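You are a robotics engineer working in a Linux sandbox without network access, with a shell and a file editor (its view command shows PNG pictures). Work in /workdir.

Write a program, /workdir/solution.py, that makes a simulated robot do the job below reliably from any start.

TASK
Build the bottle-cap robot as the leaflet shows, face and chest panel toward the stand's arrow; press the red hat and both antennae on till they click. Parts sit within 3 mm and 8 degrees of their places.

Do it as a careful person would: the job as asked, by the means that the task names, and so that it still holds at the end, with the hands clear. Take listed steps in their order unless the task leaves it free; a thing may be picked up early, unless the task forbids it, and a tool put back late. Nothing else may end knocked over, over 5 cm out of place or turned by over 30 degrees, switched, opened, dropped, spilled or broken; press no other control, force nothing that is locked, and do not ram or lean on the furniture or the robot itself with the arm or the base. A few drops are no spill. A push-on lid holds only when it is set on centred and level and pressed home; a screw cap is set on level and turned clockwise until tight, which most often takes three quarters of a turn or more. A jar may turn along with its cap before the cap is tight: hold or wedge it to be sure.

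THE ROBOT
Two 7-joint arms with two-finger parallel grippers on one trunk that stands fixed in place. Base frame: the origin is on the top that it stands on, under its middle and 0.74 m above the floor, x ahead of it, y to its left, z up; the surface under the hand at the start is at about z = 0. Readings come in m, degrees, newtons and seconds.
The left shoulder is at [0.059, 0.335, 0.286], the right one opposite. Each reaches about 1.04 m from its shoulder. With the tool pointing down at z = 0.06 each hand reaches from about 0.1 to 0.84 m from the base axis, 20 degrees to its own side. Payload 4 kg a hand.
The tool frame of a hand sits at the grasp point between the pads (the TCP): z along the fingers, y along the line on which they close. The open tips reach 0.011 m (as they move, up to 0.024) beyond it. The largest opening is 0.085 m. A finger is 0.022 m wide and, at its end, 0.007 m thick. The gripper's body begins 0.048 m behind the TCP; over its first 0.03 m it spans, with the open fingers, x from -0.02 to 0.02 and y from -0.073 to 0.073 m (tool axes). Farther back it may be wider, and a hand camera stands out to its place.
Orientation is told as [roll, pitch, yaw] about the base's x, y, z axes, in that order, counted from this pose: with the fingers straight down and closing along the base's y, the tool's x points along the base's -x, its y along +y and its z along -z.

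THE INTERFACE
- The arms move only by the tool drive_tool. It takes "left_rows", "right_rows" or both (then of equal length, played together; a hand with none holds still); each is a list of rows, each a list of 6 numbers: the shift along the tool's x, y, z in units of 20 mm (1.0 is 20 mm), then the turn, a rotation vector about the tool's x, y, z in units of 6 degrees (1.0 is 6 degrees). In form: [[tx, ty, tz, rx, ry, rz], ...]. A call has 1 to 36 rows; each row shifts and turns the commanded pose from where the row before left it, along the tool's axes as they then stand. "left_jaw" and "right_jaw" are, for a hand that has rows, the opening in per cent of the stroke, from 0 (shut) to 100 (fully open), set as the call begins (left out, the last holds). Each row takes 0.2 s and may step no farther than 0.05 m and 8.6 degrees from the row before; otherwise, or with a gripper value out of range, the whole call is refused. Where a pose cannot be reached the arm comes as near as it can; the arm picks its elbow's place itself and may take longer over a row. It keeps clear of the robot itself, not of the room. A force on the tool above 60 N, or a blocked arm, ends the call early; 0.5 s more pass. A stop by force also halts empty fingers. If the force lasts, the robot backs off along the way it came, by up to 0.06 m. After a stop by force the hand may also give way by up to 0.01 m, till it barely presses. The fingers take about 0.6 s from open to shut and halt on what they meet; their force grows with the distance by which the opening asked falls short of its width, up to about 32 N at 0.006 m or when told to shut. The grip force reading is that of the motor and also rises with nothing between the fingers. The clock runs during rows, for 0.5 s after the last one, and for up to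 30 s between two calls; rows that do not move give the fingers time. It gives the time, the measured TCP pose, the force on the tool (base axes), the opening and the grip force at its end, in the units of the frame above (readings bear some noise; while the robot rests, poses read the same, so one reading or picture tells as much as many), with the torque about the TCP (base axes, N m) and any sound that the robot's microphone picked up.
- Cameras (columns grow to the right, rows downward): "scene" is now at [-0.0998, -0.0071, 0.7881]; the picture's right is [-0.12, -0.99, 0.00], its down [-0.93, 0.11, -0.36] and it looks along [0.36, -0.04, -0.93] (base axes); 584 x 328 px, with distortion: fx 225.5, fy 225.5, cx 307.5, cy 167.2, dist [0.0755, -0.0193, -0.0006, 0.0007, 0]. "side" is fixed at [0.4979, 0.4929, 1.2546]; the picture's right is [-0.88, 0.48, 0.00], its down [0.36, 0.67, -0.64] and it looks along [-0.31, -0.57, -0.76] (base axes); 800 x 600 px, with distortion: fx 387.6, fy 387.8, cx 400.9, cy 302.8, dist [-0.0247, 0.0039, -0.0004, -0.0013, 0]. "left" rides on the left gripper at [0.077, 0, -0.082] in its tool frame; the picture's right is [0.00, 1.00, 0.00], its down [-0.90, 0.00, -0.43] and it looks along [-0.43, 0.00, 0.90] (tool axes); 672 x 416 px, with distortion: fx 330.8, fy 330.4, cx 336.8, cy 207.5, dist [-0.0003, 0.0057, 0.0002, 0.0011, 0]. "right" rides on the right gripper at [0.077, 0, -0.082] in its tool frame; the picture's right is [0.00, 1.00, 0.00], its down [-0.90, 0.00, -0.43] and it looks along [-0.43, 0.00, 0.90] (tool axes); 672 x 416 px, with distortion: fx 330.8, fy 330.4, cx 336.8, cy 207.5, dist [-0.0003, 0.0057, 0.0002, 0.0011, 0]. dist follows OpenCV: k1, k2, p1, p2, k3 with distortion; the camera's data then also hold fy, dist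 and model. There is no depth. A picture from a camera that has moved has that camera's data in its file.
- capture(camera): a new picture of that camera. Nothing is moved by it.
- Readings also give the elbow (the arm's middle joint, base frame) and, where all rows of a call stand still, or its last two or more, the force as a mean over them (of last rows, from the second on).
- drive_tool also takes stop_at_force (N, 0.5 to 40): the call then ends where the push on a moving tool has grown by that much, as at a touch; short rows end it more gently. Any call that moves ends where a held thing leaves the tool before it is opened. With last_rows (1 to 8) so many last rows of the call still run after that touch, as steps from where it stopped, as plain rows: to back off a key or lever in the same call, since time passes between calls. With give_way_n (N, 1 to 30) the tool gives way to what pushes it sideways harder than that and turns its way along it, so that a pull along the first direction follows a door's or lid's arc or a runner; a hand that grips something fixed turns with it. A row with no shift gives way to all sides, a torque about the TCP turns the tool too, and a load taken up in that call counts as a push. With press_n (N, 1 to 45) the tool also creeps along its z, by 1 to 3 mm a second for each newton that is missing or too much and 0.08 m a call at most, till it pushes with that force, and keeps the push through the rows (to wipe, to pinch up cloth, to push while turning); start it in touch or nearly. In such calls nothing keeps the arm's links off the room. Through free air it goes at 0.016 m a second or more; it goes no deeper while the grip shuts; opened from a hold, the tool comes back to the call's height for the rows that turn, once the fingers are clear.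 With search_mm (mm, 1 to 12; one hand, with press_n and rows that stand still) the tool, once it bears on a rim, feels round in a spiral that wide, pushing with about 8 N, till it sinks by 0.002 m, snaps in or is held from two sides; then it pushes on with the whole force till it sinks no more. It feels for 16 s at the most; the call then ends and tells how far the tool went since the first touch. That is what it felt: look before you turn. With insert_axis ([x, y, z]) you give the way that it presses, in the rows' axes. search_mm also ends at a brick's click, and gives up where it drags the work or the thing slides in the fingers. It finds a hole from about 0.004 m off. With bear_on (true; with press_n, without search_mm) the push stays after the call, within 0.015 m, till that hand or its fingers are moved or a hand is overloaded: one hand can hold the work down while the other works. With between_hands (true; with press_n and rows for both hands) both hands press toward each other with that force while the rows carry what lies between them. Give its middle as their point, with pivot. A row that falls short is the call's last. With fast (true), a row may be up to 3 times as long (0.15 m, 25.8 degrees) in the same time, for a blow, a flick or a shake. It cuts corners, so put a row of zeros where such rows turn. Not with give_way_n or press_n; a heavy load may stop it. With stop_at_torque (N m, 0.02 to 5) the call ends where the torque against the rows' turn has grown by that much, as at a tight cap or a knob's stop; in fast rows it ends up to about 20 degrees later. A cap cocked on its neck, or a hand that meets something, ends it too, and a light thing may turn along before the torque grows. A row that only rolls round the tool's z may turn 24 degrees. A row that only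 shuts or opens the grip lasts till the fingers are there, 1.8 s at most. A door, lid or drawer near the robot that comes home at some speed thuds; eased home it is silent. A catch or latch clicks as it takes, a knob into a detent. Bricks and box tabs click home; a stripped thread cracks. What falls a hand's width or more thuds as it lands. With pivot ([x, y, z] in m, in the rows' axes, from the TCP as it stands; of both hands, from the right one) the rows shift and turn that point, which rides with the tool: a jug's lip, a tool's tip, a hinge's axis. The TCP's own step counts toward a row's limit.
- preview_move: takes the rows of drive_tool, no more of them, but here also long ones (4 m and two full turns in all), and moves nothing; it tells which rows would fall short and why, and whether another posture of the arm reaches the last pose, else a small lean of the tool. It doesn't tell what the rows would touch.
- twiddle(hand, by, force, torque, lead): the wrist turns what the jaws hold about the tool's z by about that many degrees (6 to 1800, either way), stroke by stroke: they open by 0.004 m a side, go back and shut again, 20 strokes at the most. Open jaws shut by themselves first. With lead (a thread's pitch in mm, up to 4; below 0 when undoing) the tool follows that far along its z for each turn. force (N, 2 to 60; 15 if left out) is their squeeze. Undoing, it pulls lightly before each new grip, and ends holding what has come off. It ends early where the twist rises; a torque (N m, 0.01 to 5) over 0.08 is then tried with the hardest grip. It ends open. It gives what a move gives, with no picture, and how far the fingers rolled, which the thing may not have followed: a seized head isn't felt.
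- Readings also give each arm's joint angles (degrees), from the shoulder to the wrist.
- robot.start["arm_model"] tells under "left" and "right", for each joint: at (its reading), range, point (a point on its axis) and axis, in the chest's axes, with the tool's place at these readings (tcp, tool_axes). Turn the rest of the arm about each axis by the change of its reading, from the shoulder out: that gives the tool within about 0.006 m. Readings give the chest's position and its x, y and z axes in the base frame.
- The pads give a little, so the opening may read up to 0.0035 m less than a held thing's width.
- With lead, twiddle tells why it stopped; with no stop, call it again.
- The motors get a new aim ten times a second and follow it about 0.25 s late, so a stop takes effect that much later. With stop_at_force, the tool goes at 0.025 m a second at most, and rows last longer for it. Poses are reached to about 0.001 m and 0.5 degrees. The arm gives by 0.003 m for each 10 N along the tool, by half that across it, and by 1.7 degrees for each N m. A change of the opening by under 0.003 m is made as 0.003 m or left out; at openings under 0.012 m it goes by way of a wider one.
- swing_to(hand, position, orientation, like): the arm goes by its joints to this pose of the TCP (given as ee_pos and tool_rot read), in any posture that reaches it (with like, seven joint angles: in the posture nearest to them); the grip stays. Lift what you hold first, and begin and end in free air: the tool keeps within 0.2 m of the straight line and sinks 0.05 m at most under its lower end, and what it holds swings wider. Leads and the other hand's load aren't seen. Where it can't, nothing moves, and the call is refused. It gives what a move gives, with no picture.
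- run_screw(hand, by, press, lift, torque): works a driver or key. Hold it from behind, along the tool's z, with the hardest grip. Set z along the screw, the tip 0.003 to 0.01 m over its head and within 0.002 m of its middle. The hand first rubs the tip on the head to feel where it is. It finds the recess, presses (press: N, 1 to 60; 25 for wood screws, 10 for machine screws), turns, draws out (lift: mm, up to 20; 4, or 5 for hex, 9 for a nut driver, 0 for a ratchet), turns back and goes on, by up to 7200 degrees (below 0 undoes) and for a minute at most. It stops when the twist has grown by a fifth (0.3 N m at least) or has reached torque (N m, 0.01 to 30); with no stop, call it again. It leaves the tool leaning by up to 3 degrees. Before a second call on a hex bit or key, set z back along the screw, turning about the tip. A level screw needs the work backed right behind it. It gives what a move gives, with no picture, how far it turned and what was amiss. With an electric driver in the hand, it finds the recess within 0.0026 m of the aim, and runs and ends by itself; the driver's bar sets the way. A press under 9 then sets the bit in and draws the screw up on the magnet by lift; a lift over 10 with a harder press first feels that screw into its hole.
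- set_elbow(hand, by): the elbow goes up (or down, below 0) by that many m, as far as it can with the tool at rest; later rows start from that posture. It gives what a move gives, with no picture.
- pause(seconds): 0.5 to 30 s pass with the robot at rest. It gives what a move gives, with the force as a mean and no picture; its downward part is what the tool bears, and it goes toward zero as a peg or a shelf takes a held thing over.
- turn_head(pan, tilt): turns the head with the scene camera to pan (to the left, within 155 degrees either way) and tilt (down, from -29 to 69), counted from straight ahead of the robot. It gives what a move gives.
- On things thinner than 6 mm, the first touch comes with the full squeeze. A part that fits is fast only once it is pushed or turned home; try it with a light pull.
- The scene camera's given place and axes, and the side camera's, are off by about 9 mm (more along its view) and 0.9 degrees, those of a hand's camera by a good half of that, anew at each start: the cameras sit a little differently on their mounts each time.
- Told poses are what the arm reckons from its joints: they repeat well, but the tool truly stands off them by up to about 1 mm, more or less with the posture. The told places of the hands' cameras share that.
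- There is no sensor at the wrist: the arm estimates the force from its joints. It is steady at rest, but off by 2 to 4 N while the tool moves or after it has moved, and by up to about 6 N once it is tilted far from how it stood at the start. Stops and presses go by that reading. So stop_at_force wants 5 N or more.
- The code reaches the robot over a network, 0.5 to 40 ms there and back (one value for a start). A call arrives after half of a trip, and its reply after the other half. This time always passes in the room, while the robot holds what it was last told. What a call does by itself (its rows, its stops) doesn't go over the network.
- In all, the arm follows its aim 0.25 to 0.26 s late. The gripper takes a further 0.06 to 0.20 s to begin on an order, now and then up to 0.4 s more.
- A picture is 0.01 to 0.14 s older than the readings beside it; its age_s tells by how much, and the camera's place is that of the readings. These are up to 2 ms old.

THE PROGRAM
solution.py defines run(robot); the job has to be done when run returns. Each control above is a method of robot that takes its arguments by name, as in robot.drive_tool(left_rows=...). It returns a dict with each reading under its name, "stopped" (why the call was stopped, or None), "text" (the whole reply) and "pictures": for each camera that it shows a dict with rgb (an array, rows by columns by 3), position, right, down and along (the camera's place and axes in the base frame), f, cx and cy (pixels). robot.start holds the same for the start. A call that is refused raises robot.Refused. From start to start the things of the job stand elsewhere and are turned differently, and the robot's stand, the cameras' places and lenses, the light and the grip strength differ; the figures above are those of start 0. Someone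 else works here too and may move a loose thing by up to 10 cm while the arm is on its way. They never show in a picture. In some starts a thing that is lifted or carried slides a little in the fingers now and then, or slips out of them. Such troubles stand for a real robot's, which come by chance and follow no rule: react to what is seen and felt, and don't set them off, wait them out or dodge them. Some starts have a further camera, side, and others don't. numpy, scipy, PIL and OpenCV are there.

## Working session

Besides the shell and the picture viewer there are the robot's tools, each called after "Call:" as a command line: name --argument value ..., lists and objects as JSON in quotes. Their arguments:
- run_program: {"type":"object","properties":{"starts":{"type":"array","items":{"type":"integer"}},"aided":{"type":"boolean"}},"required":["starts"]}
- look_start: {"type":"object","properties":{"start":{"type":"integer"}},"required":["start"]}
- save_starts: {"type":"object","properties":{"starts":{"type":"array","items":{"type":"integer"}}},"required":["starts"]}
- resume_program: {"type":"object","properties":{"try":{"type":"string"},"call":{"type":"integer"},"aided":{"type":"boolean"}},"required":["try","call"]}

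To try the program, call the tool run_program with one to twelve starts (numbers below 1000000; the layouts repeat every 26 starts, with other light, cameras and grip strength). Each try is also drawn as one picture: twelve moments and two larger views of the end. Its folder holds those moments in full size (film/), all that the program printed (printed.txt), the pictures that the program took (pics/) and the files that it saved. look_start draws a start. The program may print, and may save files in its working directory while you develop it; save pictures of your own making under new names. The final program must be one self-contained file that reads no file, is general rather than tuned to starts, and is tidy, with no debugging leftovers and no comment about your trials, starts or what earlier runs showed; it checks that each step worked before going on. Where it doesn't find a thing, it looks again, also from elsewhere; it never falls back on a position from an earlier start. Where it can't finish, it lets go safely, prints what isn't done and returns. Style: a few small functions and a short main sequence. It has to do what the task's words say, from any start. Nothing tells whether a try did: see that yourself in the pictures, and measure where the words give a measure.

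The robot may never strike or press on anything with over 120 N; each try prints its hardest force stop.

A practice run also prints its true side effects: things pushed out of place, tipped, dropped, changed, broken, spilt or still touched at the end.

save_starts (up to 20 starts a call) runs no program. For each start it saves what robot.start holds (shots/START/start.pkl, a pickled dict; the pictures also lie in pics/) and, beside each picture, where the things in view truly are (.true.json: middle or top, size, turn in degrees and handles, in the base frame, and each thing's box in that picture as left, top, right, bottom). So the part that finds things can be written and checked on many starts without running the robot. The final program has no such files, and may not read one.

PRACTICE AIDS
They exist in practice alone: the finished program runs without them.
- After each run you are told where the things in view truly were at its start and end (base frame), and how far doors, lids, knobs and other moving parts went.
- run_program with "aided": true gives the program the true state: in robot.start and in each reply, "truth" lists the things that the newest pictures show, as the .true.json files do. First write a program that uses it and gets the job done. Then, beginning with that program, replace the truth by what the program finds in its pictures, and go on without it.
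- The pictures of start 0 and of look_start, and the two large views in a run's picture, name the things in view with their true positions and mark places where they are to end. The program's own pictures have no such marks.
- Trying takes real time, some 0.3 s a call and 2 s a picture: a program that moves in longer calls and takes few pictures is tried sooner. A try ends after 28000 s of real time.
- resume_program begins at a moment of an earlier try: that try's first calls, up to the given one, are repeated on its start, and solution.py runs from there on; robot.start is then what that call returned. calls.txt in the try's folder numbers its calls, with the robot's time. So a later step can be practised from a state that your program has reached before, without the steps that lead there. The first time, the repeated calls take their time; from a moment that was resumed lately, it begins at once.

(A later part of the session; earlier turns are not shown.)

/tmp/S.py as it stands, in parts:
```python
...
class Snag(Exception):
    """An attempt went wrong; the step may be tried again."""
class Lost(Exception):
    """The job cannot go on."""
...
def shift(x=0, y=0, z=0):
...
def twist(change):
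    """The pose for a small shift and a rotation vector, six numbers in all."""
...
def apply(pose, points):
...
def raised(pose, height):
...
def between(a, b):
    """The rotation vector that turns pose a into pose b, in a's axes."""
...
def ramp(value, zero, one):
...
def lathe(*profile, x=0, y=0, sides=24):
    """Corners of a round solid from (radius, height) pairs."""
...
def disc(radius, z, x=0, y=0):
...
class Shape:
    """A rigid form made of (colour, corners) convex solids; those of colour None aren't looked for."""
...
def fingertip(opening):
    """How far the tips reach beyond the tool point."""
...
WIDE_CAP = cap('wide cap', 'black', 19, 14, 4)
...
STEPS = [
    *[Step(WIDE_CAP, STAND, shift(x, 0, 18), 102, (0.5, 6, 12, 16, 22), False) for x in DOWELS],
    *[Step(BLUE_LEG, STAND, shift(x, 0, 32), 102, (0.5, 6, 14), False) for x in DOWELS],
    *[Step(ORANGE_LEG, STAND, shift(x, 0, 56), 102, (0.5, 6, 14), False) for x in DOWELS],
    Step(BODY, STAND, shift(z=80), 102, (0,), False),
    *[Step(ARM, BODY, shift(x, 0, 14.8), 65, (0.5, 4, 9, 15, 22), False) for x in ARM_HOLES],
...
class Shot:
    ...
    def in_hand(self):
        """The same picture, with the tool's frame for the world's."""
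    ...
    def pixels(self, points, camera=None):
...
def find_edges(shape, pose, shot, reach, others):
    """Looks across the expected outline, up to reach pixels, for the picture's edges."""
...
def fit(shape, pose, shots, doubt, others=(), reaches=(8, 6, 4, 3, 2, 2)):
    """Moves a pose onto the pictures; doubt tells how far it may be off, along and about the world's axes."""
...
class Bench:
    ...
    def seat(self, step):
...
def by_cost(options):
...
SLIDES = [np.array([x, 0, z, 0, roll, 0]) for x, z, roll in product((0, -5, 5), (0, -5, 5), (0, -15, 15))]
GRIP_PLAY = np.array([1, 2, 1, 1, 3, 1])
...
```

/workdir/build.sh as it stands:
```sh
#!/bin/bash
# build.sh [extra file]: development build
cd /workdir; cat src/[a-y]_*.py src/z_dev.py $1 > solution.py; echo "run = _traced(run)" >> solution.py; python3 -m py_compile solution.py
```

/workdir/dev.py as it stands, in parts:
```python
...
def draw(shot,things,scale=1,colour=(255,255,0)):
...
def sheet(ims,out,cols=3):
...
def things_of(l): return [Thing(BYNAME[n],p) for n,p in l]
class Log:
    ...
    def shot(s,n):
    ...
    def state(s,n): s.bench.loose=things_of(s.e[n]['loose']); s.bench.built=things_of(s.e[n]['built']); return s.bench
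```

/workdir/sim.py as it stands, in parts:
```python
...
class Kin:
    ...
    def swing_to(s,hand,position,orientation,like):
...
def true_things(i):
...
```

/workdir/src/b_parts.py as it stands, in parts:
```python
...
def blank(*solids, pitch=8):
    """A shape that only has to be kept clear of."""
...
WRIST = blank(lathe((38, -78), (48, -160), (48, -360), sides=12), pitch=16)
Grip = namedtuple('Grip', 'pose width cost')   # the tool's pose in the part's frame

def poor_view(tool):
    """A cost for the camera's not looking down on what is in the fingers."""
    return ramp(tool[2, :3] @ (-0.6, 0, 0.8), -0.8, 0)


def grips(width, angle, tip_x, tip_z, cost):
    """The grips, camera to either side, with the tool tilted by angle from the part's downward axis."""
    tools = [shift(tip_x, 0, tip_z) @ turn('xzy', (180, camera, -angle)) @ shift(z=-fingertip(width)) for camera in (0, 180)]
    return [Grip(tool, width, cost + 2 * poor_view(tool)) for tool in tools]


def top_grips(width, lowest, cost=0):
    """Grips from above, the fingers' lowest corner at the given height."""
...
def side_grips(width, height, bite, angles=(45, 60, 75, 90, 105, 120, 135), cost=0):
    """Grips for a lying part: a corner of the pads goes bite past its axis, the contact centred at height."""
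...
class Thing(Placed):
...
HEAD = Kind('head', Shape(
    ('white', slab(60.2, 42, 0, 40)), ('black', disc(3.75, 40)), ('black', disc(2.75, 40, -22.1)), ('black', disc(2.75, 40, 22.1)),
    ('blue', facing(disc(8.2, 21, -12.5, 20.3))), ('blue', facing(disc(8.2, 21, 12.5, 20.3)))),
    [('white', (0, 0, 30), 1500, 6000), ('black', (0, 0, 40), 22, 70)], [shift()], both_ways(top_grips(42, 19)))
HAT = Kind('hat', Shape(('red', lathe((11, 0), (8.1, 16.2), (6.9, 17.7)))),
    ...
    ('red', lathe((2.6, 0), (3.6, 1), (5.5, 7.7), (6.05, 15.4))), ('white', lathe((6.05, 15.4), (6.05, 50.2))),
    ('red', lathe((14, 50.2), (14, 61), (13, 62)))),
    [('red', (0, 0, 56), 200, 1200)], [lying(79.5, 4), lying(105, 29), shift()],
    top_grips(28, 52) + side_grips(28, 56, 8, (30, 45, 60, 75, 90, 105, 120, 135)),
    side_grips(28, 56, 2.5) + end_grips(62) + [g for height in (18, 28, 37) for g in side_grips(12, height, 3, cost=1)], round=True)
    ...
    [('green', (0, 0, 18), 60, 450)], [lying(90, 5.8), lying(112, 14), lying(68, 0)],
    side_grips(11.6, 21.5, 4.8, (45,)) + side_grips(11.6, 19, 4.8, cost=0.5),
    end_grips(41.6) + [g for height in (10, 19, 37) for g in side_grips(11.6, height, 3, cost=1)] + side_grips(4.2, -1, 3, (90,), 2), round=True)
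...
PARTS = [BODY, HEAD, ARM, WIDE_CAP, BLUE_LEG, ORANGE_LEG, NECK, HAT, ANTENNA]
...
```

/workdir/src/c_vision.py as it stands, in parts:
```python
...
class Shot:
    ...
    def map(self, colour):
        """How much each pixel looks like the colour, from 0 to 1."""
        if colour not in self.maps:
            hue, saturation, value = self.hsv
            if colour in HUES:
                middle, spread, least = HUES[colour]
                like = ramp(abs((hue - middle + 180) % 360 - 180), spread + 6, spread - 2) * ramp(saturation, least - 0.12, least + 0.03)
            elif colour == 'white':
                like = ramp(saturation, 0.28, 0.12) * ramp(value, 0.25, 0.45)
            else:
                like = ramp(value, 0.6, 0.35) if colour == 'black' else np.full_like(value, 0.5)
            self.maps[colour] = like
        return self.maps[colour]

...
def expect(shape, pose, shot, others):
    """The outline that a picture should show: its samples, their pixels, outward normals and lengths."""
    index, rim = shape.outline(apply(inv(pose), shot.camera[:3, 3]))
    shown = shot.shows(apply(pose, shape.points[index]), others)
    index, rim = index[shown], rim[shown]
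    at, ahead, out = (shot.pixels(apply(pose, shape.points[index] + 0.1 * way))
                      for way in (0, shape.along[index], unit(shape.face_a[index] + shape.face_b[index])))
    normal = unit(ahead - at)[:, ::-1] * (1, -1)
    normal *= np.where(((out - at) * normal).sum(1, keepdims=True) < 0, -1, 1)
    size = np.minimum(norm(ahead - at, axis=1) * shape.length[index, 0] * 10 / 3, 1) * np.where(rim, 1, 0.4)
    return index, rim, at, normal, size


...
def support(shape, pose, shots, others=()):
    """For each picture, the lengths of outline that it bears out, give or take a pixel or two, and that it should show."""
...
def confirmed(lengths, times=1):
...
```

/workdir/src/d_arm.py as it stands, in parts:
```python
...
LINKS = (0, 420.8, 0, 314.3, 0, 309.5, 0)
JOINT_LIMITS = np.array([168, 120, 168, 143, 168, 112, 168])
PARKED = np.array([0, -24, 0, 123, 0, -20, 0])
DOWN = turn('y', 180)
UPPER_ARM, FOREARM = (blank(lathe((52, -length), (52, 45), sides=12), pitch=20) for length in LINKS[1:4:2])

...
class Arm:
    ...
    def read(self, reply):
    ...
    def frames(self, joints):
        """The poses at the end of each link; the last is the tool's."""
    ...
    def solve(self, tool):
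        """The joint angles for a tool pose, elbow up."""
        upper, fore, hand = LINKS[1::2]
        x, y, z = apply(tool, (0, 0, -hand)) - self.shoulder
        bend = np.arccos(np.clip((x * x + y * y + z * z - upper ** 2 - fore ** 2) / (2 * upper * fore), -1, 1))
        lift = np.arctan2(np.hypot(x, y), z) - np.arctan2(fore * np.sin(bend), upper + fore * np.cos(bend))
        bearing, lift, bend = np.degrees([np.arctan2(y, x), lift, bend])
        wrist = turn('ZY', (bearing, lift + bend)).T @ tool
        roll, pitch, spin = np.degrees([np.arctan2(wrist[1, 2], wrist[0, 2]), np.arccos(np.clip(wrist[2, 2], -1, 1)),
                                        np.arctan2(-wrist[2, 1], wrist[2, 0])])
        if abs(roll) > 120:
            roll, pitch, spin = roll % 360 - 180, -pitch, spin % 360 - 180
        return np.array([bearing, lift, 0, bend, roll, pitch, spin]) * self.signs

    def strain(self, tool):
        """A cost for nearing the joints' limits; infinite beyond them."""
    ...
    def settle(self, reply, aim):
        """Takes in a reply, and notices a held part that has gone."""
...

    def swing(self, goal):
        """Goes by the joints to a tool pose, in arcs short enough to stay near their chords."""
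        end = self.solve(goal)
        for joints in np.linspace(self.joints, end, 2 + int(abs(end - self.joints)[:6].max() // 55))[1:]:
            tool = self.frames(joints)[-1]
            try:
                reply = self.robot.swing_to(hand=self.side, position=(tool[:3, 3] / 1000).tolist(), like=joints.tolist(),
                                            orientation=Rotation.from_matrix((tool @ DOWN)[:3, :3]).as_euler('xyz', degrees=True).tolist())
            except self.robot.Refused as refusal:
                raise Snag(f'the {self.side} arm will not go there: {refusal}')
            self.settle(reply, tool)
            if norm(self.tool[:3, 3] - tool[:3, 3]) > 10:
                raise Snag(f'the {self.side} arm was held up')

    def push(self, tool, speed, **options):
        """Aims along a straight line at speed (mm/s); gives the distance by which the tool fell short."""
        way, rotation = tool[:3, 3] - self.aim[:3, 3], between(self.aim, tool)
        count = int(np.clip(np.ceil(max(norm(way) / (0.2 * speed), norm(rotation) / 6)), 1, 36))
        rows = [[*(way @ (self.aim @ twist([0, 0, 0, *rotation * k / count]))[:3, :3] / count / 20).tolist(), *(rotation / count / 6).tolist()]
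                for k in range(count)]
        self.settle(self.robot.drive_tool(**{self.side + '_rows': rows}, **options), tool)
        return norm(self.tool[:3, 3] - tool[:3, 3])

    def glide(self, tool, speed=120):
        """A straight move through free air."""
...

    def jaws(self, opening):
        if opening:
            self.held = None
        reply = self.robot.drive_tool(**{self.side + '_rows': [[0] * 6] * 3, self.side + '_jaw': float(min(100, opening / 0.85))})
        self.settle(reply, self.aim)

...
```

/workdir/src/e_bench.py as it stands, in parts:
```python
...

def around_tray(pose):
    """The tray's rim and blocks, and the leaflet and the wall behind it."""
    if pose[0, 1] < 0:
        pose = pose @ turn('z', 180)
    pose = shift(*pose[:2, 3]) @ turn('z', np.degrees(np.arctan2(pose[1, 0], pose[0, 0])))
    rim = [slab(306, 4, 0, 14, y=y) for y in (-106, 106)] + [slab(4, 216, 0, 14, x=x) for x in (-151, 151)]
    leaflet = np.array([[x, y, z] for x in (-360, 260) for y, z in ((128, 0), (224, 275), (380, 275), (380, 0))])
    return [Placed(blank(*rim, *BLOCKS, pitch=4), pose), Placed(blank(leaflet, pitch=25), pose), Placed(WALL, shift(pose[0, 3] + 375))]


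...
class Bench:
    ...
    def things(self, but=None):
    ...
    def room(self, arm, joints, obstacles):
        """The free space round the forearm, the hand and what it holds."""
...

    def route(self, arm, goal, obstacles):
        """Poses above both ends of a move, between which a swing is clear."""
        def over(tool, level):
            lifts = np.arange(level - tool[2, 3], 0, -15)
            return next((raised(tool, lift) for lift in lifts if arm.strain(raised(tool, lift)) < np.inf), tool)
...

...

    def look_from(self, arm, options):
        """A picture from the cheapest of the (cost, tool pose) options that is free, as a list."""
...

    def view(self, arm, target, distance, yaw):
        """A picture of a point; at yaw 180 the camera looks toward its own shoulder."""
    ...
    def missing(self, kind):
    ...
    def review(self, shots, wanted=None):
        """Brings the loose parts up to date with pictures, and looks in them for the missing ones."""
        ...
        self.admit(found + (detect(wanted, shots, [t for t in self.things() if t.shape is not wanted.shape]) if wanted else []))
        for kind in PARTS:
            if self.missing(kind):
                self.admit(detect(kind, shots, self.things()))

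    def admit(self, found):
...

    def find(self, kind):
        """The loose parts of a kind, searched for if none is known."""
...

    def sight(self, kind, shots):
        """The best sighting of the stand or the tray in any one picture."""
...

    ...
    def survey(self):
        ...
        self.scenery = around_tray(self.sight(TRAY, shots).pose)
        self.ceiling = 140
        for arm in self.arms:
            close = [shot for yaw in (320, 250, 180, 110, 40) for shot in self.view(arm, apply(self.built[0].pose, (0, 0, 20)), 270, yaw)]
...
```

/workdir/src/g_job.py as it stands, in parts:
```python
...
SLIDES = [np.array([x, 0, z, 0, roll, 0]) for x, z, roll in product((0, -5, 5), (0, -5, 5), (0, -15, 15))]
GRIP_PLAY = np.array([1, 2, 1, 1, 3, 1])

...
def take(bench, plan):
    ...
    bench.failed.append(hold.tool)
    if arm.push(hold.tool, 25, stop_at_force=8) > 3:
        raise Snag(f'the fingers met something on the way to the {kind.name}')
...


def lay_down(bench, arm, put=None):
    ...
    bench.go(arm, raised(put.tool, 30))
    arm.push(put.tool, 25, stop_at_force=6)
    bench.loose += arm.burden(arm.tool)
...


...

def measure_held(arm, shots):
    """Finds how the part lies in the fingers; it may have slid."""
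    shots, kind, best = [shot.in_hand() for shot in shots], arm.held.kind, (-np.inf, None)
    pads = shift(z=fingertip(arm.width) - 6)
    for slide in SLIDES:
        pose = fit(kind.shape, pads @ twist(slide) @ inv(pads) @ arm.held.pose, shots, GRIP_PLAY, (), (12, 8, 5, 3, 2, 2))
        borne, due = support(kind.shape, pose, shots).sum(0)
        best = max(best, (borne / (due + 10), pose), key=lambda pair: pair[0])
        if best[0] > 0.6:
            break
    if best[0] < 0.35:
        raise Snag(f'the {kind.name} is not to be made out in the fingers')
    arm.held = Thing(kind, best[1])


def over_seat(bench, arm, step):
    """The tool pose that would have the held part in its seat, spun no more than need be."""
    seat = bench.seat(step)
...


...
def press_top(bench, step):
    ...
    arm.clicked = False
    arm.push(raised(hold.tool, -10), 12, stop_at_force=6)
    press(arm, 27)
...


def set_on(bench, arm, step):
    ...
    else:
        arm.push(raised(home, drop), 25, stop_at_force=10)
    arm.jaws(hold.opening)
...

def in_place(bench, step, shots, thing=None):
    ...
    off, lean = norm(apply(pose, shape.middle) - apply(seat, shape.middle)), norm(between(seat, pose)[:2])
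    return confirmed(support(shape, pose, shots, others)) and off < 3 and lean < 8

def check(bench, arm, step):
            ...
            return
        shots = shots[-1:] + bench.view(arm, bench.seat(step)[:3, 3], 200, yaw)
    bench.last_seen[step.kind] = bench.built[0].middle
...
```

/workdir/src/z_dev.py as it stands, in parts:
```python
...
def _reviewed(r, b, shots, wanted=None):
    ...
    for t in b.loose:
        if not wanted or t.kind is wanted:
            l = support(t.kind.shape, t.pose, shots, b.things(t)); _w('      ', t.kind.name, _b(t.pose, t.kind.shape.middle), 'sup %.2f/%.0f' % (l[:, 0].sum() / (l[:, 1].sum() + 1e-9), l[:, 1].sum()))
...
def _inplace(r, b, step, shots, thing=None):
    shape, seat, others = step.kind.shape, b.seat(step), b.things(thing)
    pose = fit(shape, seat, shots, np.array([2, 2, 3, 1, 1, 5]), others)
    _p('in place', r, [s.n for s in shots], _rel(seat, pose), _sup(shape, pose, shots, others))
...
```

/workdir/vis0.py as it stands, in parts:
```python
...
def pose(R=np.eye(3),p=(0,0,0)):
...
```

```bash
cd /workdir && cat > ed.py <<'E'
def sub(f,a,b):
    f='/workdir/src/'+f if '/' not in f else f
    s=open(f).read(); assert s.count(a)==1,(f,a,s.count(a)); open(f,'w').write(s.replace(a,b))
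def span(f,a,z,b):
    """replace from a up to (not including) z"""
    f='/workdir/src/'+f
    s=open(f).read(); assert s.count(a)==1,(f,a,s.count(a)); i=s.index(a); j=s.index(z,i+1) if z else len(s); open(f,'w').write(s[:i]+b+s[j:])
E
python3 - <<'E'
from ed import *
sub('c_vision.py','''            else:
                like = ramp(value, 0.6, 0.35) if colour == 'black' else np.full_like(value, 0.5)
''','''            elif colour == 'black':
                like = ramp(value, 0.6, 0.35) * ramp(saturation * value / (value + 0.05), 0.38, 0.22)
            elif colour == 'spot':
                like = ramp(value / cv2.dilate(value * self.map('white') + 0.01, np.ones((25, 25))), 0.7, 0.5)
            else:
                like = np.full_like(value, 0.5)
''')
sub('b_parts.py',"""('black', disc(3.75, 40)), ('black', disc(2.75, 40, -22.1)), ('black', disc(2.75, 40, 22.1)),""","""('spot', disc(3.75, 40)), ('spot', disc(2.75, 40, -22.1)), ('spot', disc(2.75, 40, 22.1)),""")
sub('b_parts.py',"""('black', (0, 0, 40), 22, 70)""","""('spot', (0, 0, 40), 24, 75)""")
sub('b_parts.py','''cost + 2 * poor_view(tool)) for tool in tools]
''','''cost + poor_view(tool)) for tool in tools]


def side_on(found):
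    """Favours the grips in which the camera sees the far end of a long part."""
    return [grip._replace(cost=grip.cost + 4 * ramp(-grip.pose[2, :3] @ SIGHT, 0.81, 0.95)) for grip in found]
''')
sub('b_parts.py','ramp(tool[2, :3] @ (-0.6, 0, 0.8), -0.8, 0)','ramp(tool[2, :3] @ SIGHT, -0.8, 0)')
sub('b_parts.py','''Grip = namedtuple(''','''SIGHT = (-0.6, 0, 0.8)   # from the camera to the fingertips
Grip = namedtuple(''')
sub('b_parts.py','top_grips(28, 52) + side_grips(28, 56, 8, (30, 45, 60, 75, 90, 105, 120, 135)),','side_on(top_grips(28, 52) + side_grips(28, 56, 8, (30, 45, 60, 75, 90, 105, 120, 135))),')
sub('b_parts.py','side_grips(11.6, 21.5, 4.8, (45,)) + side_grips(11.6, 19, 4.8, cost=0.5),','side_on(side_grips(11.6, 21.5, 4.8, (45,)) + side_grips(11.6, 19, 4.8, cost=0.5)),')
# arm
sub('d_arm.py','if abs(roll) > 120:','if abs(roll) > 130:')
sub('d_arm.py','JOINT_LIMITS = np.array([168, 120, 168, 143, 168, 112, 168])','JOINT_LIMITS = np.array([168, 120, 168, 143, 115, 112, 168])')
span('d_arm.py','    def swing(self, goal):','    def push(','''    def swing(self, end, stride=55):
        """Goes to the given joint angles, in arcs short enough to stay near their chords."""
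        for joints in np.linspace(self.joints, end, 2 + int(abs(end - self.joints)[:6].max() // stride))[1:]:
            tool = self.frames(joints)[-1]
            try:
                reply = self.robot.swing_to(hand=self.side, position=(tool[:3, 3] / 1000).tolist(), like=joints.tolist(),
                                            orientation=Rotation.from_matrix((tool @ DOWN)[:3, :3]).as_euler('xyz', degrees=True).tolist())
            except self.robot.Refused as refusal:
                if stride < 15:
                    raise Snag(f'the {self.side} arm will not go there: {refusal}')
                return self.swing(end, stride / 2)
            self.settle(reply, tool)
            if norm(self.tool[:3, 3] - tool[:3, 3]) > 10:
                raise Snag(f'the {self.side} arm was held up')

''')
sub('d_arm.py','''    def jaws(self, opening):''','''    def feel(self, tool):
        """A slow move that ends at a touch. The force reading is noisy, so a touch has to be felt twice."""
        short = np.inf
        for _ in range(4):
            before, short = short, self.push(tool, 25, stop_at_force=8)
            if short < 2 or before - short < 2:
                break
        return short

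    def jaws(self, opening):''')
sub('d_arm.py','UPPER_ARM, FOREARM = (blank(lathe((52, -length), (52, 45), sides=12), pitch=20) for length in LINKS[1:4:2])',
 'UPPER_ARM, FOREARM = (blank(lathe((52, -length), (60, -30), (60, 50), sides=12), pitch=20) for length in LINKS[1:4:2])')
span('e_bench.py','    def route(self, arm, goal, obstacles):','    def look_from(','''    def least_room(self, arm, path, obstacles, enough):
        """The least room along a path of joint angles; the search ends when it is no more than enough."""
        least = np.inf
        for first, last in zip(path, path[1:]):
            for joints in np.linspace(first, last, 3 + int(max(abs(last - first) / (2, 2, 3, 2, 4, 4, 8)))):
                least = min(least, self.room(arm, joints, obstacles))
                if least <= enough:
                    return least
        return least

    def over(self, arm, tool, level, obstacles):
        """The pose straight above a tool pose, as near to a level as the arm is free to go."""
        needed = min(self.room(arm, arm.solve(tool), obstacles), 10)
        higher = (raised(tool, lift) for lift in np.arange(level - tool[2, 3], 5, -15))
        return next((t for t in higher if arm.strain(t) < np.inf and self.room(arm, arm.solve(t), obstacles) >= needed), tool)

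    def route(self, arm, goal, obstacles):
        """Poses above both ends of a move, and joint angles for a clear swing between them."""
        best, lowest = (-np.inf,), min(arm.tool[2, 3], goal[2, 3])
        direct = product(np.arange(lowest, max(lowest + 1, 460), 25), [None])
        for level, via in chain(direct, product((lowest + 50, 200, 300), VIAS)):
            start, end = (self.over(arm, tool, level, obstacles) for tool in (arm.tool, goal))
            path = [arm.joints if start is arm.tool else arm.solve(start), arm.solve(end)]
            if via:
                (lift, bend, pitch), bearing, wrist = via
                path.insert(1, path[0] + (path[1] - path[0]) * (bearing, 0, 1, 0, wrist, 0, 0.5))
                path[1][1::2] = lift, bend, pitch
            least = self.least_room(arm, path, obstacles, best[0])
            if least > best[0]:
                best = least, start, path[1:], end
            if best[0] > (8 if via else 15):
                break
        if best[0] < 2:
            raise Snag(f'the {arm.side} arm has no free way')
        return best[1:]

    def go(self, arm, goal):
        """Moves the tool to a pose, straight if that is short and clear, else over the top."""
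        obstacles = self.obstacles(arm, parked=False)
        way, rotation = goal[:3, 3] - arm.tool[:3, 3], between(arm.tool, goal)
        line = [shift(*way * part) @ arm.tool @ twist([0, 0, 0, *rotation * part]) for part in np.linspace(0, 1, 12)[1:]]
        if norm(way) > 180 or norm(rotation) > 12 or any(arm.strain(t) == np.inf or self.room(arm, arm.solve(t), obstacles) < 4 for t in line):
            for _ in range(3):
                start, path, end = self.route(arm, goal, obstacles)
                if start is arm.tool:
                    break
                arm.glide(start)
            for joints in path:
                arm.swing(joints)
            if end is goal:
                return
        arm.glide(goal)

''')
sub('e_bench.py','''

def around_tray(pose):''','''VIAS = list(product([(10, 95, 70), (-5, 115, 50), (20, 65, 80), (0, 95, 20)], (0.5, 0, 1), (0.5, 0, 1)))   # arm drawn in, and how far turned


def around_tray(pose):''')
sub('g_job.py','if arm.push(hold.tool, 25, stop_at_force=8) > 3:','if arm.feel(hold.tool) > 3:')
sub('g_job.py','arm.push(put.tool, 25, stop_at_force=6)','arm.feel(put.tool)')
sub('g_job.py','arm.push(raised(home, drop), 25, stop_at_force=10)','arm.feel(raised(home, drop))')
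sub('g_job.py','arm.push(raised(hold.tool, -10), 12, stop_at_force=6)','arm.feel(raised(hold.tool, -10))')
E
cat > t13.py <<'E'
from dev import *
from sim import true_things
for r in sys.argv[1:]:
    L=Log(r); shots=[L.shot(n) for n in range(18)]; b=L.bench; b.loose=[]; b.built=things_of(L.e[-1]['built'])[:1]
    t=time.time(); b.review(shots); T=true_things(L.no%26)
    out=[]
    for x in b.loose:
        c=[y for y in T if y.kind is x.kind]; y=min(c,key=lambda y:norm(y.middle-x.middle)) if c else None
        l=support(x.shape,x.pose,shots,b.things(x)).sum(0)
        out.append('%s %.1f/%.2f'%(x.kind.name[:4],norm(y.middle-x.middle) if y else -1,l[0]/l[1])+(' yaw%.0f'%norm(between(x.pose,y.pose)) if y and not x.kind.round else ''))
    print(r,'%.0fs'%(time.time()-t),[k.name for k in PARTS if b.missing(k)],', '.join(out))
E
python3 t13.py 010_start0 010_start1 010_start4 & python3 t13.py 009_start4 009_start21 009_start23; wait
```

```text
010_start0 19s [] body 1.0/0.60 yaw1, head 1.1/0.90 yaw0, arm 1.2/0.84, arm 1.3/0.70, wide 1.8/0.90, wide 1.3/0.94, blue 1.7/0.88, blue 2.5/0.86, oran 2.0/0.88, oran 3.1/0.93, neck 1.7/0.91, hat 1.2/0.99, ante 2.0/0.74, ante 2.0/0.84
010_start1 19s [] body 1.7/0.59 yaw0, head 0.8/0.73 yaw0, arm 2.0/0.87, arm 1.6/0.81, wide 1.6/0.88, wide 0.8/0.77, blue 4.6/0.75, blue 1.8/0.75, oran 0.9/0.77, oran 1.4/0.90, neck 1.8/0.91, hat 1.9/0.92, ante 1.7/0.72, ante 1.5/0.69
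010_start4 20s [] body 2.1/0.58 yaw0, head 2.1/0.77 yaw0, arm 2.2/0.87, arm 3.0/0.86, wide 0.7/0.88, wide 1.5/0.86, blue 2.9/0.82, blue 1.7/0.88, oran 1.5/0.80, oran 1.6/0.86, neck 1.6/0.90, hat -1.0/0.83, ante 3.1/0.90, ante 129.6/0.65
009_start4 27s [] body 2.2/0.58 yaw1, head 2.2/0.76 yaw0, arm 2.9/0.87, arm 2.0/0.51, wide 0.9/0.89, wide 1.3/0.83, blue 2.6/0.84, blue 1.5/0.80, oran 1.3/0.82, oran 0.9/0.89, neck 1.3/0.90, hat -1.0/0.76, ante 2.8/0.90, ante 129.6/0.60
009_start21 31s [] body 1.3/0.60 yaw0, head 1.9/0.69 yaw0, arm 146.0/0.76, arm 2.4/0.47, wide 1.7/0.91, wide 1.5/0.84, blue 1.5/0.84, blue 0.2/0.86, oran 0.9/0.86, oran 1.4/0.90, neck 1.8/0.75, hat -1.0/0.93, ante 40.5/0.81, ante 3.4/0.74
009_start23 31s [] body 1.8/0.57 yaw1, head 1.4/0.73 yaw0, arm 2.3/0.81, arm 2.2/0.51, wide 1.5/0.80, wide 2.1/0.79, blue 4.0/0.72, blue 3.5/0.63, oran 0.5/0.90, oran 0.8/0.67, neck 0.7/0.70, hat -1.0/0.91, ante -1.0/0.78, ante -1.0/0.68
```

```bash
cd /workdir && cat > t14.py <<'E'
from dev import *
for r,ns in (('010_start0',(85,93)),('010_start1',(79,96,112))):
    L=Log(r)
    for n in ns:
        shots=[L.shot(k).in_hand() for k in (n-2,n-1,n)]; t=things_of(L.e[n]['held'])[0]; pads=shift(z=fingertip(28)-6); res=[]
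        for s in SLIDES:
            p=fit(t.shape,pads@twist(s)@inv(pads)@t.pose,shots,GRIP_PLAY,(),(12,8,5,3,2,2)); l=support(t.shape,p,shots)
            d=inv(pads)@p@t.back@pads
            res.append((round(l[:,0].sum()),round(l[:,1].sum()),tuple(d[[0,2],3].round(1).tolist()),round(between(np.eye(4),d)[1])))
        print(r,n,res[0],sorted(res)[::-1][:4])
L=Log('010_start4')
for ns in ((24,25),(25,26),(26,27),(35,36)):
    b=L.state(ns[1]); shots=[L.shot(k) for k in ns]; seat=b.seat(STEPS[0]); p=fit(WIDE_CAP.shape,seat,shots,np.array([2,2,3,1,1,5]),b.things()); print(ns,(inv(seat)@p)[:3,3],support(WIDE_CAP.shape,p,shots,b.things()).ravel())
E
python3 t14.py
```

```text
010_start0 85 (120, 170, (-0.3, -0.1), 0) [(120, 170, (-0.2, -0.4), 0), (120, 170, (-0.3, -0.1), 0), (119, 173, (-0.7, 0.4), 1), (119, 172, (-0.7, 0.3), 0)]
010_start0 93 (59, 143, (-2.0, 3.8), -2) [(65, 150, (-3.8, 7.0), -3), (59, 143, (-2.0, 3.8), -2), (59, 143, (-2.4, 3.7), -1), (57, 131, (-1.5, 1.9), 0)]
010_start1 79 (63, 121, (-0.4, -0.4), 1) [(72, 138, (-4.7, 3.5), 3), (63, 121, (-0.4, -0.4), 1), (62, 121, (0.5, -1.5), 1), (61, 120, (0.3, -1.2), 0)]
010_start1 96 (91, 185, (-1.0, 0.7), 0) [(91, 185, (-1.0, 0.7), 0), (91, 185, (-1.6, 1.4), 0), (91, 184, (-1.4, 1.1), 0), (88, 185, (-0.3, -0.2), 1)]
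010_start1 112 (34, 192, (-2.1, -0.3), -4) [(125, 199, (2.6, -4.2), -23), (120, 199, (2.0, -3.6), -23), (113, 199, (1.4, -3.1), -23), (111, 196, (-3.0, 0.8), -25)]
(24, 25) [-0.54  0.15 -1.03] [30.1  54.95 25.5  52.53]
(25, 26) [-0.36  0.23 -0.2 ] [26.75 52.56 28.13 58.81]
(26, 27) [ 0.6  -0.28 -2.83] [26.59 53.79 25.05 56.89]
(35, 36) [-0.75  0.53 11.72] [33.31 55.78 32.07 55.04]
```

```bash
cd /workdir && cat > t15.py <<'E'
from dev import *
def show(sh,shape,p,others,size=530,pad=1.25):
    c=sh.pixels(apply(p,shape.corners)); ww=max(np.ptp(c,axis=0).max()*pad,40); c=(c.max(0)+c.min(0))/2; sc=size/ww
    im=draw(sh,[],sc); e=find_edges(shape,p,sh,4,others)
    for f,n,o,w in zip(e.found,e.normal,e.offset,e.weight):
        a=(f-o*n+.5)*sc-.5; b=(f+.5)*sc-.5
        cv2.circle(im,tuple(np.round(a).astype(int).tolist()),1,(255,255,0),-1); cv2.circle(im,tuple(np.round(b).astype(int).tolist()),2,(0,int(255*w),int(255*(1-w))),-1)
    return cv2.getRectSubPix(im,(size,size),tuple(map(float,np.round(c*sc))))[::-1,::-1].copy()
if __name__=='__main__':
    ims=[]
    for r,n in (('010_start0',85),('010_start0',93),('010_start1',96),('010_start1',79)):
        L=Log(r); t=things_of(L.e[n]['held'])[0]; ims.append(show(L.shot(n).in_hand(),t.shape,t.pose,(),400))
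    L=Log('010_start4')
    for n in (24,25,26,23):
        b=L.state(n)
        ims.append(show(L.shot(n),WIDE_CAP.shape,shift(-.3,.3,-.5)@b.seat(STEPS[0]),b.things(),400) if n!=23 else show(L.shot(n).in_hand(),WIDE_CAP.shape,things_of(L.e[n]['held'])[0].pose,(),400))
    sheet(ims,'v/a.png',4)
E
python3 t15.py
```

```text
(no output)
```

View /workdir/v/a.png

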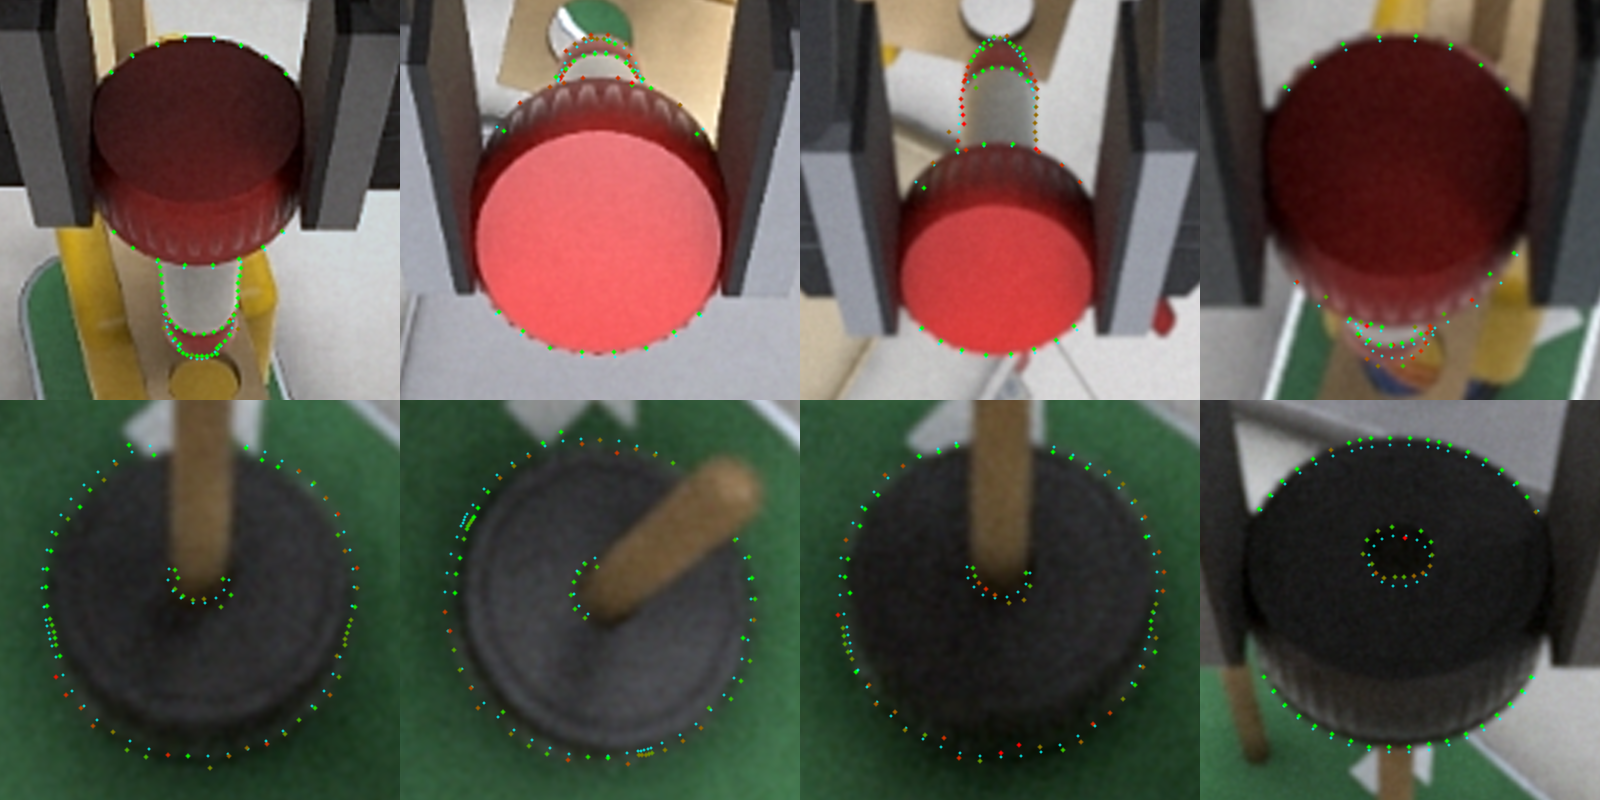

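```bash
cd /workdir && python3 - <<'E'
from ed import *
sub('c_vision.py','shape.length[index, 0] * 10 / 3, 1)','shape.length[index, 0] * 10 / 3, 2.5)')
sub('b_parts.py',"lathe((14, 50.2), (14, 61), (13, 62))","lathe((13.9, 50.2), (13.7, 61.9))")
span('g_job.py','def measure_held(','def over_seat(','''def measure_held(arm, shots):
    """Finds how the part lies in the fingers; it may have slid."""
    shots, kind, found = [shot.in_hand() for shot in shots], arm.held.kind, []
    pads = shift(z=fingertip(arm.width) - 6)
    for slide in SLIDES:
        pose = fit(kind.shape, pads @ twist(slide) @ inv(pads) @ arm.held.pose, shots, GRIP_PLAY, (), (12, 8, 5, 3, 2, 2))
        borne, due = support(kind.shape, pose, shots).sum(0)
        if borne > 0.3 * due:
            found.append((-borne * (1 if slide.any() else 1.25), pose))
        if borne > 0.6 * due and not slide.any():
            break
    if not found:
        raise Snag(f'the {kind.name} is not to be made out in the fingers')
    arm.held = Thing(kind, by_cost(found)[0][1])


''')
sub('g_job.py','''    return confirmed(support(shape, pose, shots, others)) and off < 3 and lean < 8''','''    borne, due = support(shape, pose, shots, others).sum(0)
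    return borne > 0.3 * due + 3 and off < 3 and lean < 8''')
sub('g_job.py','np.array([2, 2, 3, 1, 1, 5]), others)','np.array([2, 2, 1, 1, 1, 5]), others)')
sub('z_dev.py','np.array([2, 2, 3, 1, 1, 5]), others)','np.array([2, 2, 1, 1, 1, 5]), others)')
sub('g_job.py','shots = shots[-1:] + bench.view(','shots += bench.view(')
sub('e_bench.py','''        self.ceiling = 14
''','''        for kind in PARTS:
            self.find(kind, self.missing(kind))
        self.ceiling = 14
''')
span('e_bench.py','    def find(self, kind):','    def sight(','''    def find(self, kind, more=0):
        """The loose parts of a kind; they are searched for if none is known, or if more are wanted."""
        def known():
            return [thing for thing in self.loose if thing.kind is kind]
        sweep, wanted = self.sweep(self.last_seen.get(kind, self.scenery[0].middle)), max(1, len(known()) + more)
        while len(known()) < wanted:
            shots = next(sweep, None)
            if not shots:
                raise Lost(f'no {"further " * bool(known())}{kind.name} is to be seen')
            self.review(shots)
        return known()

''')
sub('z_dev.py','''        if not wanted or t.kind is wanted:''','''        if (not wanted and len(shots) > 9) or t.kind is wanted:''')
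E
python3 t14.py 2>&1 | cut -c1-200; python3 t13.py 010_start0 009_start23; ./build.sh; python3 t6.py 0 1 4
```

```text
010_start0 85 (195, 268, (-0.7, 0.7), 0) [(195, 268, (-0.7, 0.7), 0), (194, 269, (-0.5, 0.5), 0), (194, 269, (-0.6, 0.6), 0), (193, 268, (-0.8, 1.0), 0)]
010_start0 93 (136, 247, (-2.9, 4.8), -2) [(136, 247, (-2.9, 4.8), -2), (135, 249, (-3.5, 5.7), -2), (133, 247, (-3.2, 5.2), -2), (123, 246, (-2.2, 3.8), -1)]
010_start1 79 (139, 243, (-3.7, 2.7), 2) [(149, 253, (-4.5, 3.6), 3), (139, 243, (-3.7, 2.7), 2), (136, 254, (-2.9, 1.8), 2), (130, 246, (-5.3, 4.8), 0)]
010_start1 96 (152, 301, (-3.5, 4.6), -2) [(156, 302, (-1.3, 0.7), 0), (154, 300, (-4.0, 5.4), -2), (154, 294, (-1.7, 1.2), 0), (153, 300, (-3.8, 5.0), -2)]
010_start1 112 (74, 320, (-3.7, 1.9), -9) [(217, 361, (2.0, -3.8), -23), (208, 360, (1.4, -3.2), -23), (190, 358, (2.5, -5.3), -21), (171, 354, (-2.4, -0.6), -23)]
(24, 25) [-0.52  0.19 -1.17] [36.21 65.35 31.04 65.64]
(25, 26) [-0.39  0.18 -0.26] [33.4  65.69 35.2  74.61]
(26, 27) [ 0.62 -0.33 -2.89] [33.85 68.84 33.45 72.12]
(35, 36) [-0.67  0.64 11.98] [40.37 69.81 40.28 70.85]
010_start0 21s [] body 1.2/0.60 yaw1, head 1.1/0.90 yaw0, arm 1.2/0.82, arm 1.0/0.67, wide 1.7/0.92, wide 1.4/0.94, blue 1.7/0.88, blue 2.6/0.85, oran 1.9/0.88, oran 3.1/0.93, neck 1.9/0.91, hat 1.2/0.99, ante 2.6/0.76, ante 2.0/0.84
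009_start23 34s [] body 1.8/0.58 yaw1, head 1.4/0.73 yaw0, arm 2.4/0.81, arm 2.5/0.54, wide 1.4/0.80, wide 2.1/0.78, blue 4.0/0.72, blue 3.4/0.63, oran 0.5/0.90, oran 1.0/0.67, neck 0.7/0.70, hat -1.0/0.91, ante -1.0/0.77, ante -1.0/0.68
0 14s wid:l3.2(0,0,d16) wid:l3.4(15,15,d12) blu:r2.0(0,0,d0) blu:r2.4(0,0,d0) ora:r2.2(0,0,d0) ora:l3.4(15,15,d0) bod:r1.7(15,15,d0) arm:l2.4(0,0,d4) arm:l6.2(15,75,d15) nec:l2.4(0,0,d4) hea:r1.6(0,0,d-0) hat:r4.4(25,25,d3) ant:l6.1(45,45,d4) ant:r8.6(45,45,d4) ROUND [ 271. -396.   10.] 9.2 right w12 g1.3
1 23s wid:l3.1(0,0,d16) wid:l3.2(0,0,d16) blu:l1.5(0,0,d0) blu:l2.0(0,0,d0) ora:l1.7(0,0,d0) ora:l2.2(0,0,d0) bod:r1.8(0,0,d0) arm:l2.8(0,0,d4) arm ROUND [ 287. -532.   14.] 6.9 right w28 g1.3 nec:l1.9(0,0,d4) hea:r1.5(0,0,d0) hat:l4.0(15,15,d3) antenna ROUND [ 179. -397.    6.] 8.9 right w12 g1.0 ant:r8.3(15,75,d5N) ROUND [ 322. -390.   10.] 8.3 right w12 g0.3
4 4s wid:l3.1(0,0,d16) wid:l3.3(0,0,d16) blu:l1.6(0,0,d0) blu:l2.0(0,0,d0) ora:l1.5(0,0,d0) ora:r2.7(0,0,d0) bod:r2.0(0,0,d0) arm:r3.7(15,15,d4) arm:r7.6(4,75,d15) nec:l2.2(0,0,d4) hea:r1.5(0,0,d-0) ant:r6.9(15,75,d4)
```

```bash
cd /workdir && cat > t16.py <<'E'
from dev import *
cases=[]
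for r,ns in (('010_start0',(85,93)),('010_start1',(79,96))):
    L=Log(r)
    for n in ns: cases.append(([L.shot(k).in_hand() for k in (n-2,n-1,n)],things_of(L.e[n]['held'])[0].pose))
pads=shift(z=fingertip(28)-6)
base=[('red', lathe((2.6, 0), (3.6, 1), (5.5, 7.7), (6.05, 15.4))), ('white', lathe((6.05, 15.4), (6.05, 50.2)))]
for name,caps in (('old',[('red', lathe((14, 50.2), (14, 61), (13, 62)))]),
   ('old+disc',[('red', lathe((14, 50.2), (14, 61), (13, 62))),('red',disc(13,62))]),
   ('13.5',[('red', lathe((13.5, 50.2), (13.5, 61), (13, 62))),('red',disc(13,62))]),
   ('13.5b',[('red', lathe((13.5, 50.2), (13.2, 62)))]),
   ('13.7/13',[('red', lathe((13.0,50.2),(13.7, 51), (13.7, 61), (13, 62))),('red',disc(13,62))]),
   ('13.2',[('red', lathe((13.2, 50.2), (13.2, 62)))])):
    sh=Shape(*base,*caps); out=[]
    for shots,p0 in cases:
        p=fit(sh,p0,shots,GRIP_PLAY,(),(12,8,5,3,2,2)); l=support(sh,p,shots).sum(0); d=inv(pads)@p@inv(p0)@pads
        out.append('%.2f %s %.1f tip %s'%(l[0]/l[1],d[[0,2],3].round(1),between(np.eye(4),d)[1],(inv(p0)@p)[[0,2],3].round(1)))
    print(name.ljust(9),' | '.join(out))
E
python3 t16.py
```

```text
old       0.79 [-0.3 -0.1] 0.3 tip [-0.   0.1] | 0.52 [-2.8  5. ] -2.0 tip [ 1.1 -5. ] | 0.59 [-0.5 -0.3] 0.6 tip [0.  0.2] | 0.58 [-1.2  0.9] 0.2 tip [ 0.8 -1.4]
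old+disc  0.70 [-0.4 -0.3] 0.6 tip [0.3 0.3] | 0.51 [ 2.  -4.6] 3.0 tip [-0.2  4.3] | 0.59 [ 3.7 -3.4] -11.4 tip [-9.2  6.1] | 0.59 [-1.1  1. ] -0.2 tip [ 0.5 -1.3]
13.5      0.62 [ 0.9 -1.6] -0.2 tip [0.7 1.6] | 0.55 [-0.8  1.5] -0.4 tip [ 0.5 -1.5] | 0.57 [ 3.8 -4.5] -5.7 tip [-3.5  6. ] | 0.58 [-1.1  1.1] -0.3 tip [ 0.5 -1.3]
13.5b     0.71 [ 1.  -1.4] -0.6 tip [0.4 1.4] | 0.54 [-1.1  2.2] -0.7 tip [ 0.6 -2.1] | 0.58 [-1.8  0.3] 1.6 tip [ 0.  -0.8] | 0.52 [-1.8  2.1] -0.7 tip [ 0.9 -2.3]
13.7/13   0.67 [ 1.7 -2.4] -0.9 tip [0.8 2.4] | 0.51 [ 1.9 -4.2] 2.7 tip [-0.1  4. ] | 0.65 [ 4.1 -4.3] -8.5 tip [-6.1  6.4] | 0.54 [-1.2  1.3] -0.3 tip [ 0.7 -1.5]
13.2      0.70 [ 1.6 -2. ] -1.0 tip [0.6 2. ] | 0.52 [-1.1  2.1] -0.7 tip [ 0.6 -2. ] | 0.60 [-1.6  0.1] 1.5 tip [ 0.1 -0.6] | 0.52 [-1.9  2.4] -0.8 tip [ 1.  -2.5]
```

```bash
cd /workdir && python3 - <<'E'
from ed import *
sub('b_parts.py',"lathe((13.9, 50.2), (13.7, 61.9))","lathe((13.8, 50.2), (13.3, 62))")
sub('g_job.py','GRIP_PLAY = np.array([1, 2, 1, 1, 3, 1])','GRIP_PLAY = np.array([0.3, 0.6, 0.3, 0.3, 0.8, 0.3])')
E
./build.sh
```

```text
(no output)
```

Call:
run_program --starts '[0,1,4]'

```text
start 0: the program ran to its end; ended at 914 s after 650 calls; force stops 0; side effects: none; picture: runs/011_start0/film.png
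truly, at the start (base frame, m): robot stand middle [0.308, 0.037, 0.051], turned 0.0 degrees; wide bottle cap middle [0.322, 0.164, 0.011], turned -92.0 degrees; blue leg piece middle [0.224, 0.162, 0.016], turned -92.0 degrees; orange leg piece middle [0.231, 0.372, 0.016], turned -92.0 degrees; robot arm middle [0.228, -0.184, 0.035], turned -89.0 degrees; wide bottle cap middle [0.325, 0.244, 0.011], turned -92.0 degrees; blue leg piece middle [0.229, 0.302, 0.016], turned -92.0 degrees; orange leg piece middle [0.226, 0.232, 0.016], turned -92.0 degrees; robot arm middle [0.252, -0.336, 0.014], turned 70.0 degrees; robot body middle [0.332, -0.235, 0.067], turned -89.0 degrees; bottle cap middle [0.328, 0.334, 0.01], turned -92.0 degrees; robot head middle [0.334, -0.382, 0.024], turned -89.0 degrees; antenna middle [0.271, -0.396, 0.01], turned -20.0 degrees; antenna middle [0.066, -0.212, 0.006], turned -179.0 degrees; toothpaste cap middle [0.206, -0.387, 0.013], turned 78.0 degrees; robot leaflet middle [0.571, -0.265, 0.133], turned -89.0 degrees
truly, at the end (base frame, m): robot stand middle [0.307, 0.038, 0.051], turned 0.0 degrees; wide bottle cap middle [0.285, 0.038, 0.025], turned 28.0 degrees; blue leg piece middle [0.285, 0.038, 0.044], turned -34.0 degrees; orange leg piece middle [0.329, 0.038, 0.068], turned -146.0 degrees; robot arm middle [0.252, 0.04, 0.126], turned -163.0 degrees; wide bottle cap middle [0.328, 0.038, 0.025], turned -167.0 degrees; blue leg piece middle [0.329, 0.038, 0.044], turned -15.0 degrees; orange leg piece middle [0.284, 0.038, 0.068], turned -48.0 degrees; robot arm middle [0.358, 0.036, 0.126], turned -25.0 degrees; robot body middle [0.306, 0.038, 0.143], turned -1.0 degrees; bottle cap middle [0.306, 0.038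, 0.151], turned 162.0 degrees; robot head middle [0.306, 0.038, 0.177], turned 2.0 degrees; antenna middle [0.328, 0.038, 0.209], turned -43.0 degrees; antenna middle [0.284, 0.037, 0.209], turned -164.0 degrees; toothpaste cap middle [0.306, 0.038, 0.206], turned -164.0 degrees

start 1: the program ran to its end; ended at 601 s after 408 calls; force stops 0; side effects: none; picture: runs/011_start1/film.png
truly, at the start (base frame, m): robot stand middle [0.336, -0.161, 0.051], turned -168.0 degrees; wide bottle cap middle [0.311, 0.013, 0.011], turned -112.0 degrees; blue leg piece middle [0.218, 0.044, 0.016], turned -112.0 degrees; orange leg piece middle [0.296, 0.24, 0.016], turned -112.0 degrees; robot arm middle [0.279, -0.3, 0.035], turned -90.0 degrees; wide bottle cap middle [0.341, 0.087, 0.011], turned -112.0 degrees; blue leg piece middle [0.27, 0.175, 0.016], turned -112.0 degrees; orange leg piece middle [0.244, 0.109, 0.016], turned -112.0 degrees; robot arm middle [0.287, -0.532, 0.014], turned -63.0 degrees; robot body middle [0.382, -0.353, 0.067], turned -90.0 degrees; bottle cap middle [0.374, 0.171, 0.01], turned -112.0 degrees; robot head middle [0.382, -0.5, 0.024], turned -90.0 degrees; antenna middle [0.322, -0.39, 0.01], turned 96.0 degrees; antenna middle [0.179, -0.397, 0.006], turned -85.0 degrees; toothpaste cap middle [0.165, -0.441, 0.009], turned 99.0 degrees; robot leaflet middle [0.602, -0.404, 0.133], turned -85.0 degrees
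truly, at the end (base frame, m): robot stand middle [0.34, -0.163, 0.051], turned -169.0 degrees; wide bottle cap middle [0.318, -0.167, 0.025], turned -174.0 degrees; blue leg piece middle [0.362, -0.159, 0.044], turned -19.0 degrees; orange leg piece middle [0.319, -0.167, 0.068], turned -2.0 degrees; robot arm middle [0.393, -0.152, 0.126], turned -73.0 degrees; wide bottle cap middle [0.362, -0.159, 0.025], turned 162.0 degrees; blue leg piece middle [0.319, -0.167, 0.044], turned 129.0 degrees; orange leg piece middle [0.363, -0.159, 0.068], turned -29.0 degrees; robot arm middle [0.359, -0.308, 0.014], turned -1.0 degrees; robot body middle [0.341, -0.163, 0.143], turned -169.0 degrees; bottle cap middle [0.374, 0.171, 0.01], turned -112.0 degrees; robot head middle [0.382, -0.5, 0.024], turned -90.0 degrees; antenna middle [0.322, -0.39, 0.01], turned 96.0 degrees; antenna middle [0.179, -0.397, 0.006], turned -85.0 degrees; toothpaste cap middle [0.165, -0.441, 0.009], turned 99.0 degrees
Stopped: the right arm fell short. Not set on: arm, neck cap, head, hat, antenna, antenna

start 4: the program ran to its end; ended at 982 s after 678 calls; force stops 0; side effects: none; picture: runs/011_start4/film.png
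truly, at the start (base frame, m): robot stand middle [0.271, -0.184, 0.051], turned 164.0 degrees; wide bottle cap middle [0.309, -0.014, 0.011], turned -84.0 degrees; blue leg piece middle [0.212, -0.028, 0.016], turned -84.0 degrees; orange leg piece middle [0.191, 0.181, 0.016], turned -84.0 degrees; robot arm middle [0.229, -0.35, 0.035], turned -90.0 degrees; wide bottle cap middle [0.301, 0.066, 0.011], turned -84.0 degrees; blue leg piece middle [0.198, 0.111, 0.016], turned -84.0 degrees; orange leg piece middle [0.205, 0.042, 0.016], turned -84.0 degrees; robot arm middle [0.25, -0.589, 0.014], turned -104.0 degrees; robot body middle [0.332, -0.403, 0.067], turned -90.0 degrees; bottle cap middle [0.292, 0.156, 0.01], turned -84.0 degrees; robot head middle [0.332, -0.55, 0.024], turned -90.0 degrees; antenna middle [0.112, -0.611, 0.006], turned 129.0 degrees; teal painting t-shirt middle [0.513, -0.08, 0.037], its own corners (two of the hem, then the upper outer ends) [[0.433, -0.079, 0.002], [0.507, -0.068, 0.001], [0.562, -0.173, 0.001], [0.459, 0.003, 0.001]], the middle of its top edge [0.597, -0.093, 0.005], 19% lying open; robot leaflet middle [0.558, -0.433, 0.133], turned -96.0 degrees; grey parts tray middle [0.251, 0.081, 0.007], turned -84.0 degrees
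truly, at the end (base frame, m): robot stand middle [0.274, -0.188, 0.051], turned 163.0 degrees; wide bottle cap middle [0.252, -0.181, 0.025], turned 5.0 degrees; robot arm middle [0.324, -0.202, 0.126], turned -58.0 degrees; blue leg piece middle [0.253, -0.181, 0.044], turned 36.0 degrees; robot arm middle [0.224, -0.172, 0.126], turned 44.0 degrees; robot body middle [0.274, -0.188, 0.143], turned 163.0 degrees; bottle cap middle [0.274, -0.188, 0.151], turned 79.0 degrees; robot head middle [0.275, -0.187, 0.177], turned 161.0 degrees; antenna middle [0.254, -0.18, 0.209], turned -164.0 degrees; antenna middle [0.295, -0.194, 0.209], turned -76.0 degrees; toothpaste cap middle [0.274, -0.188, 0.206], turned 60.0 degrees
```

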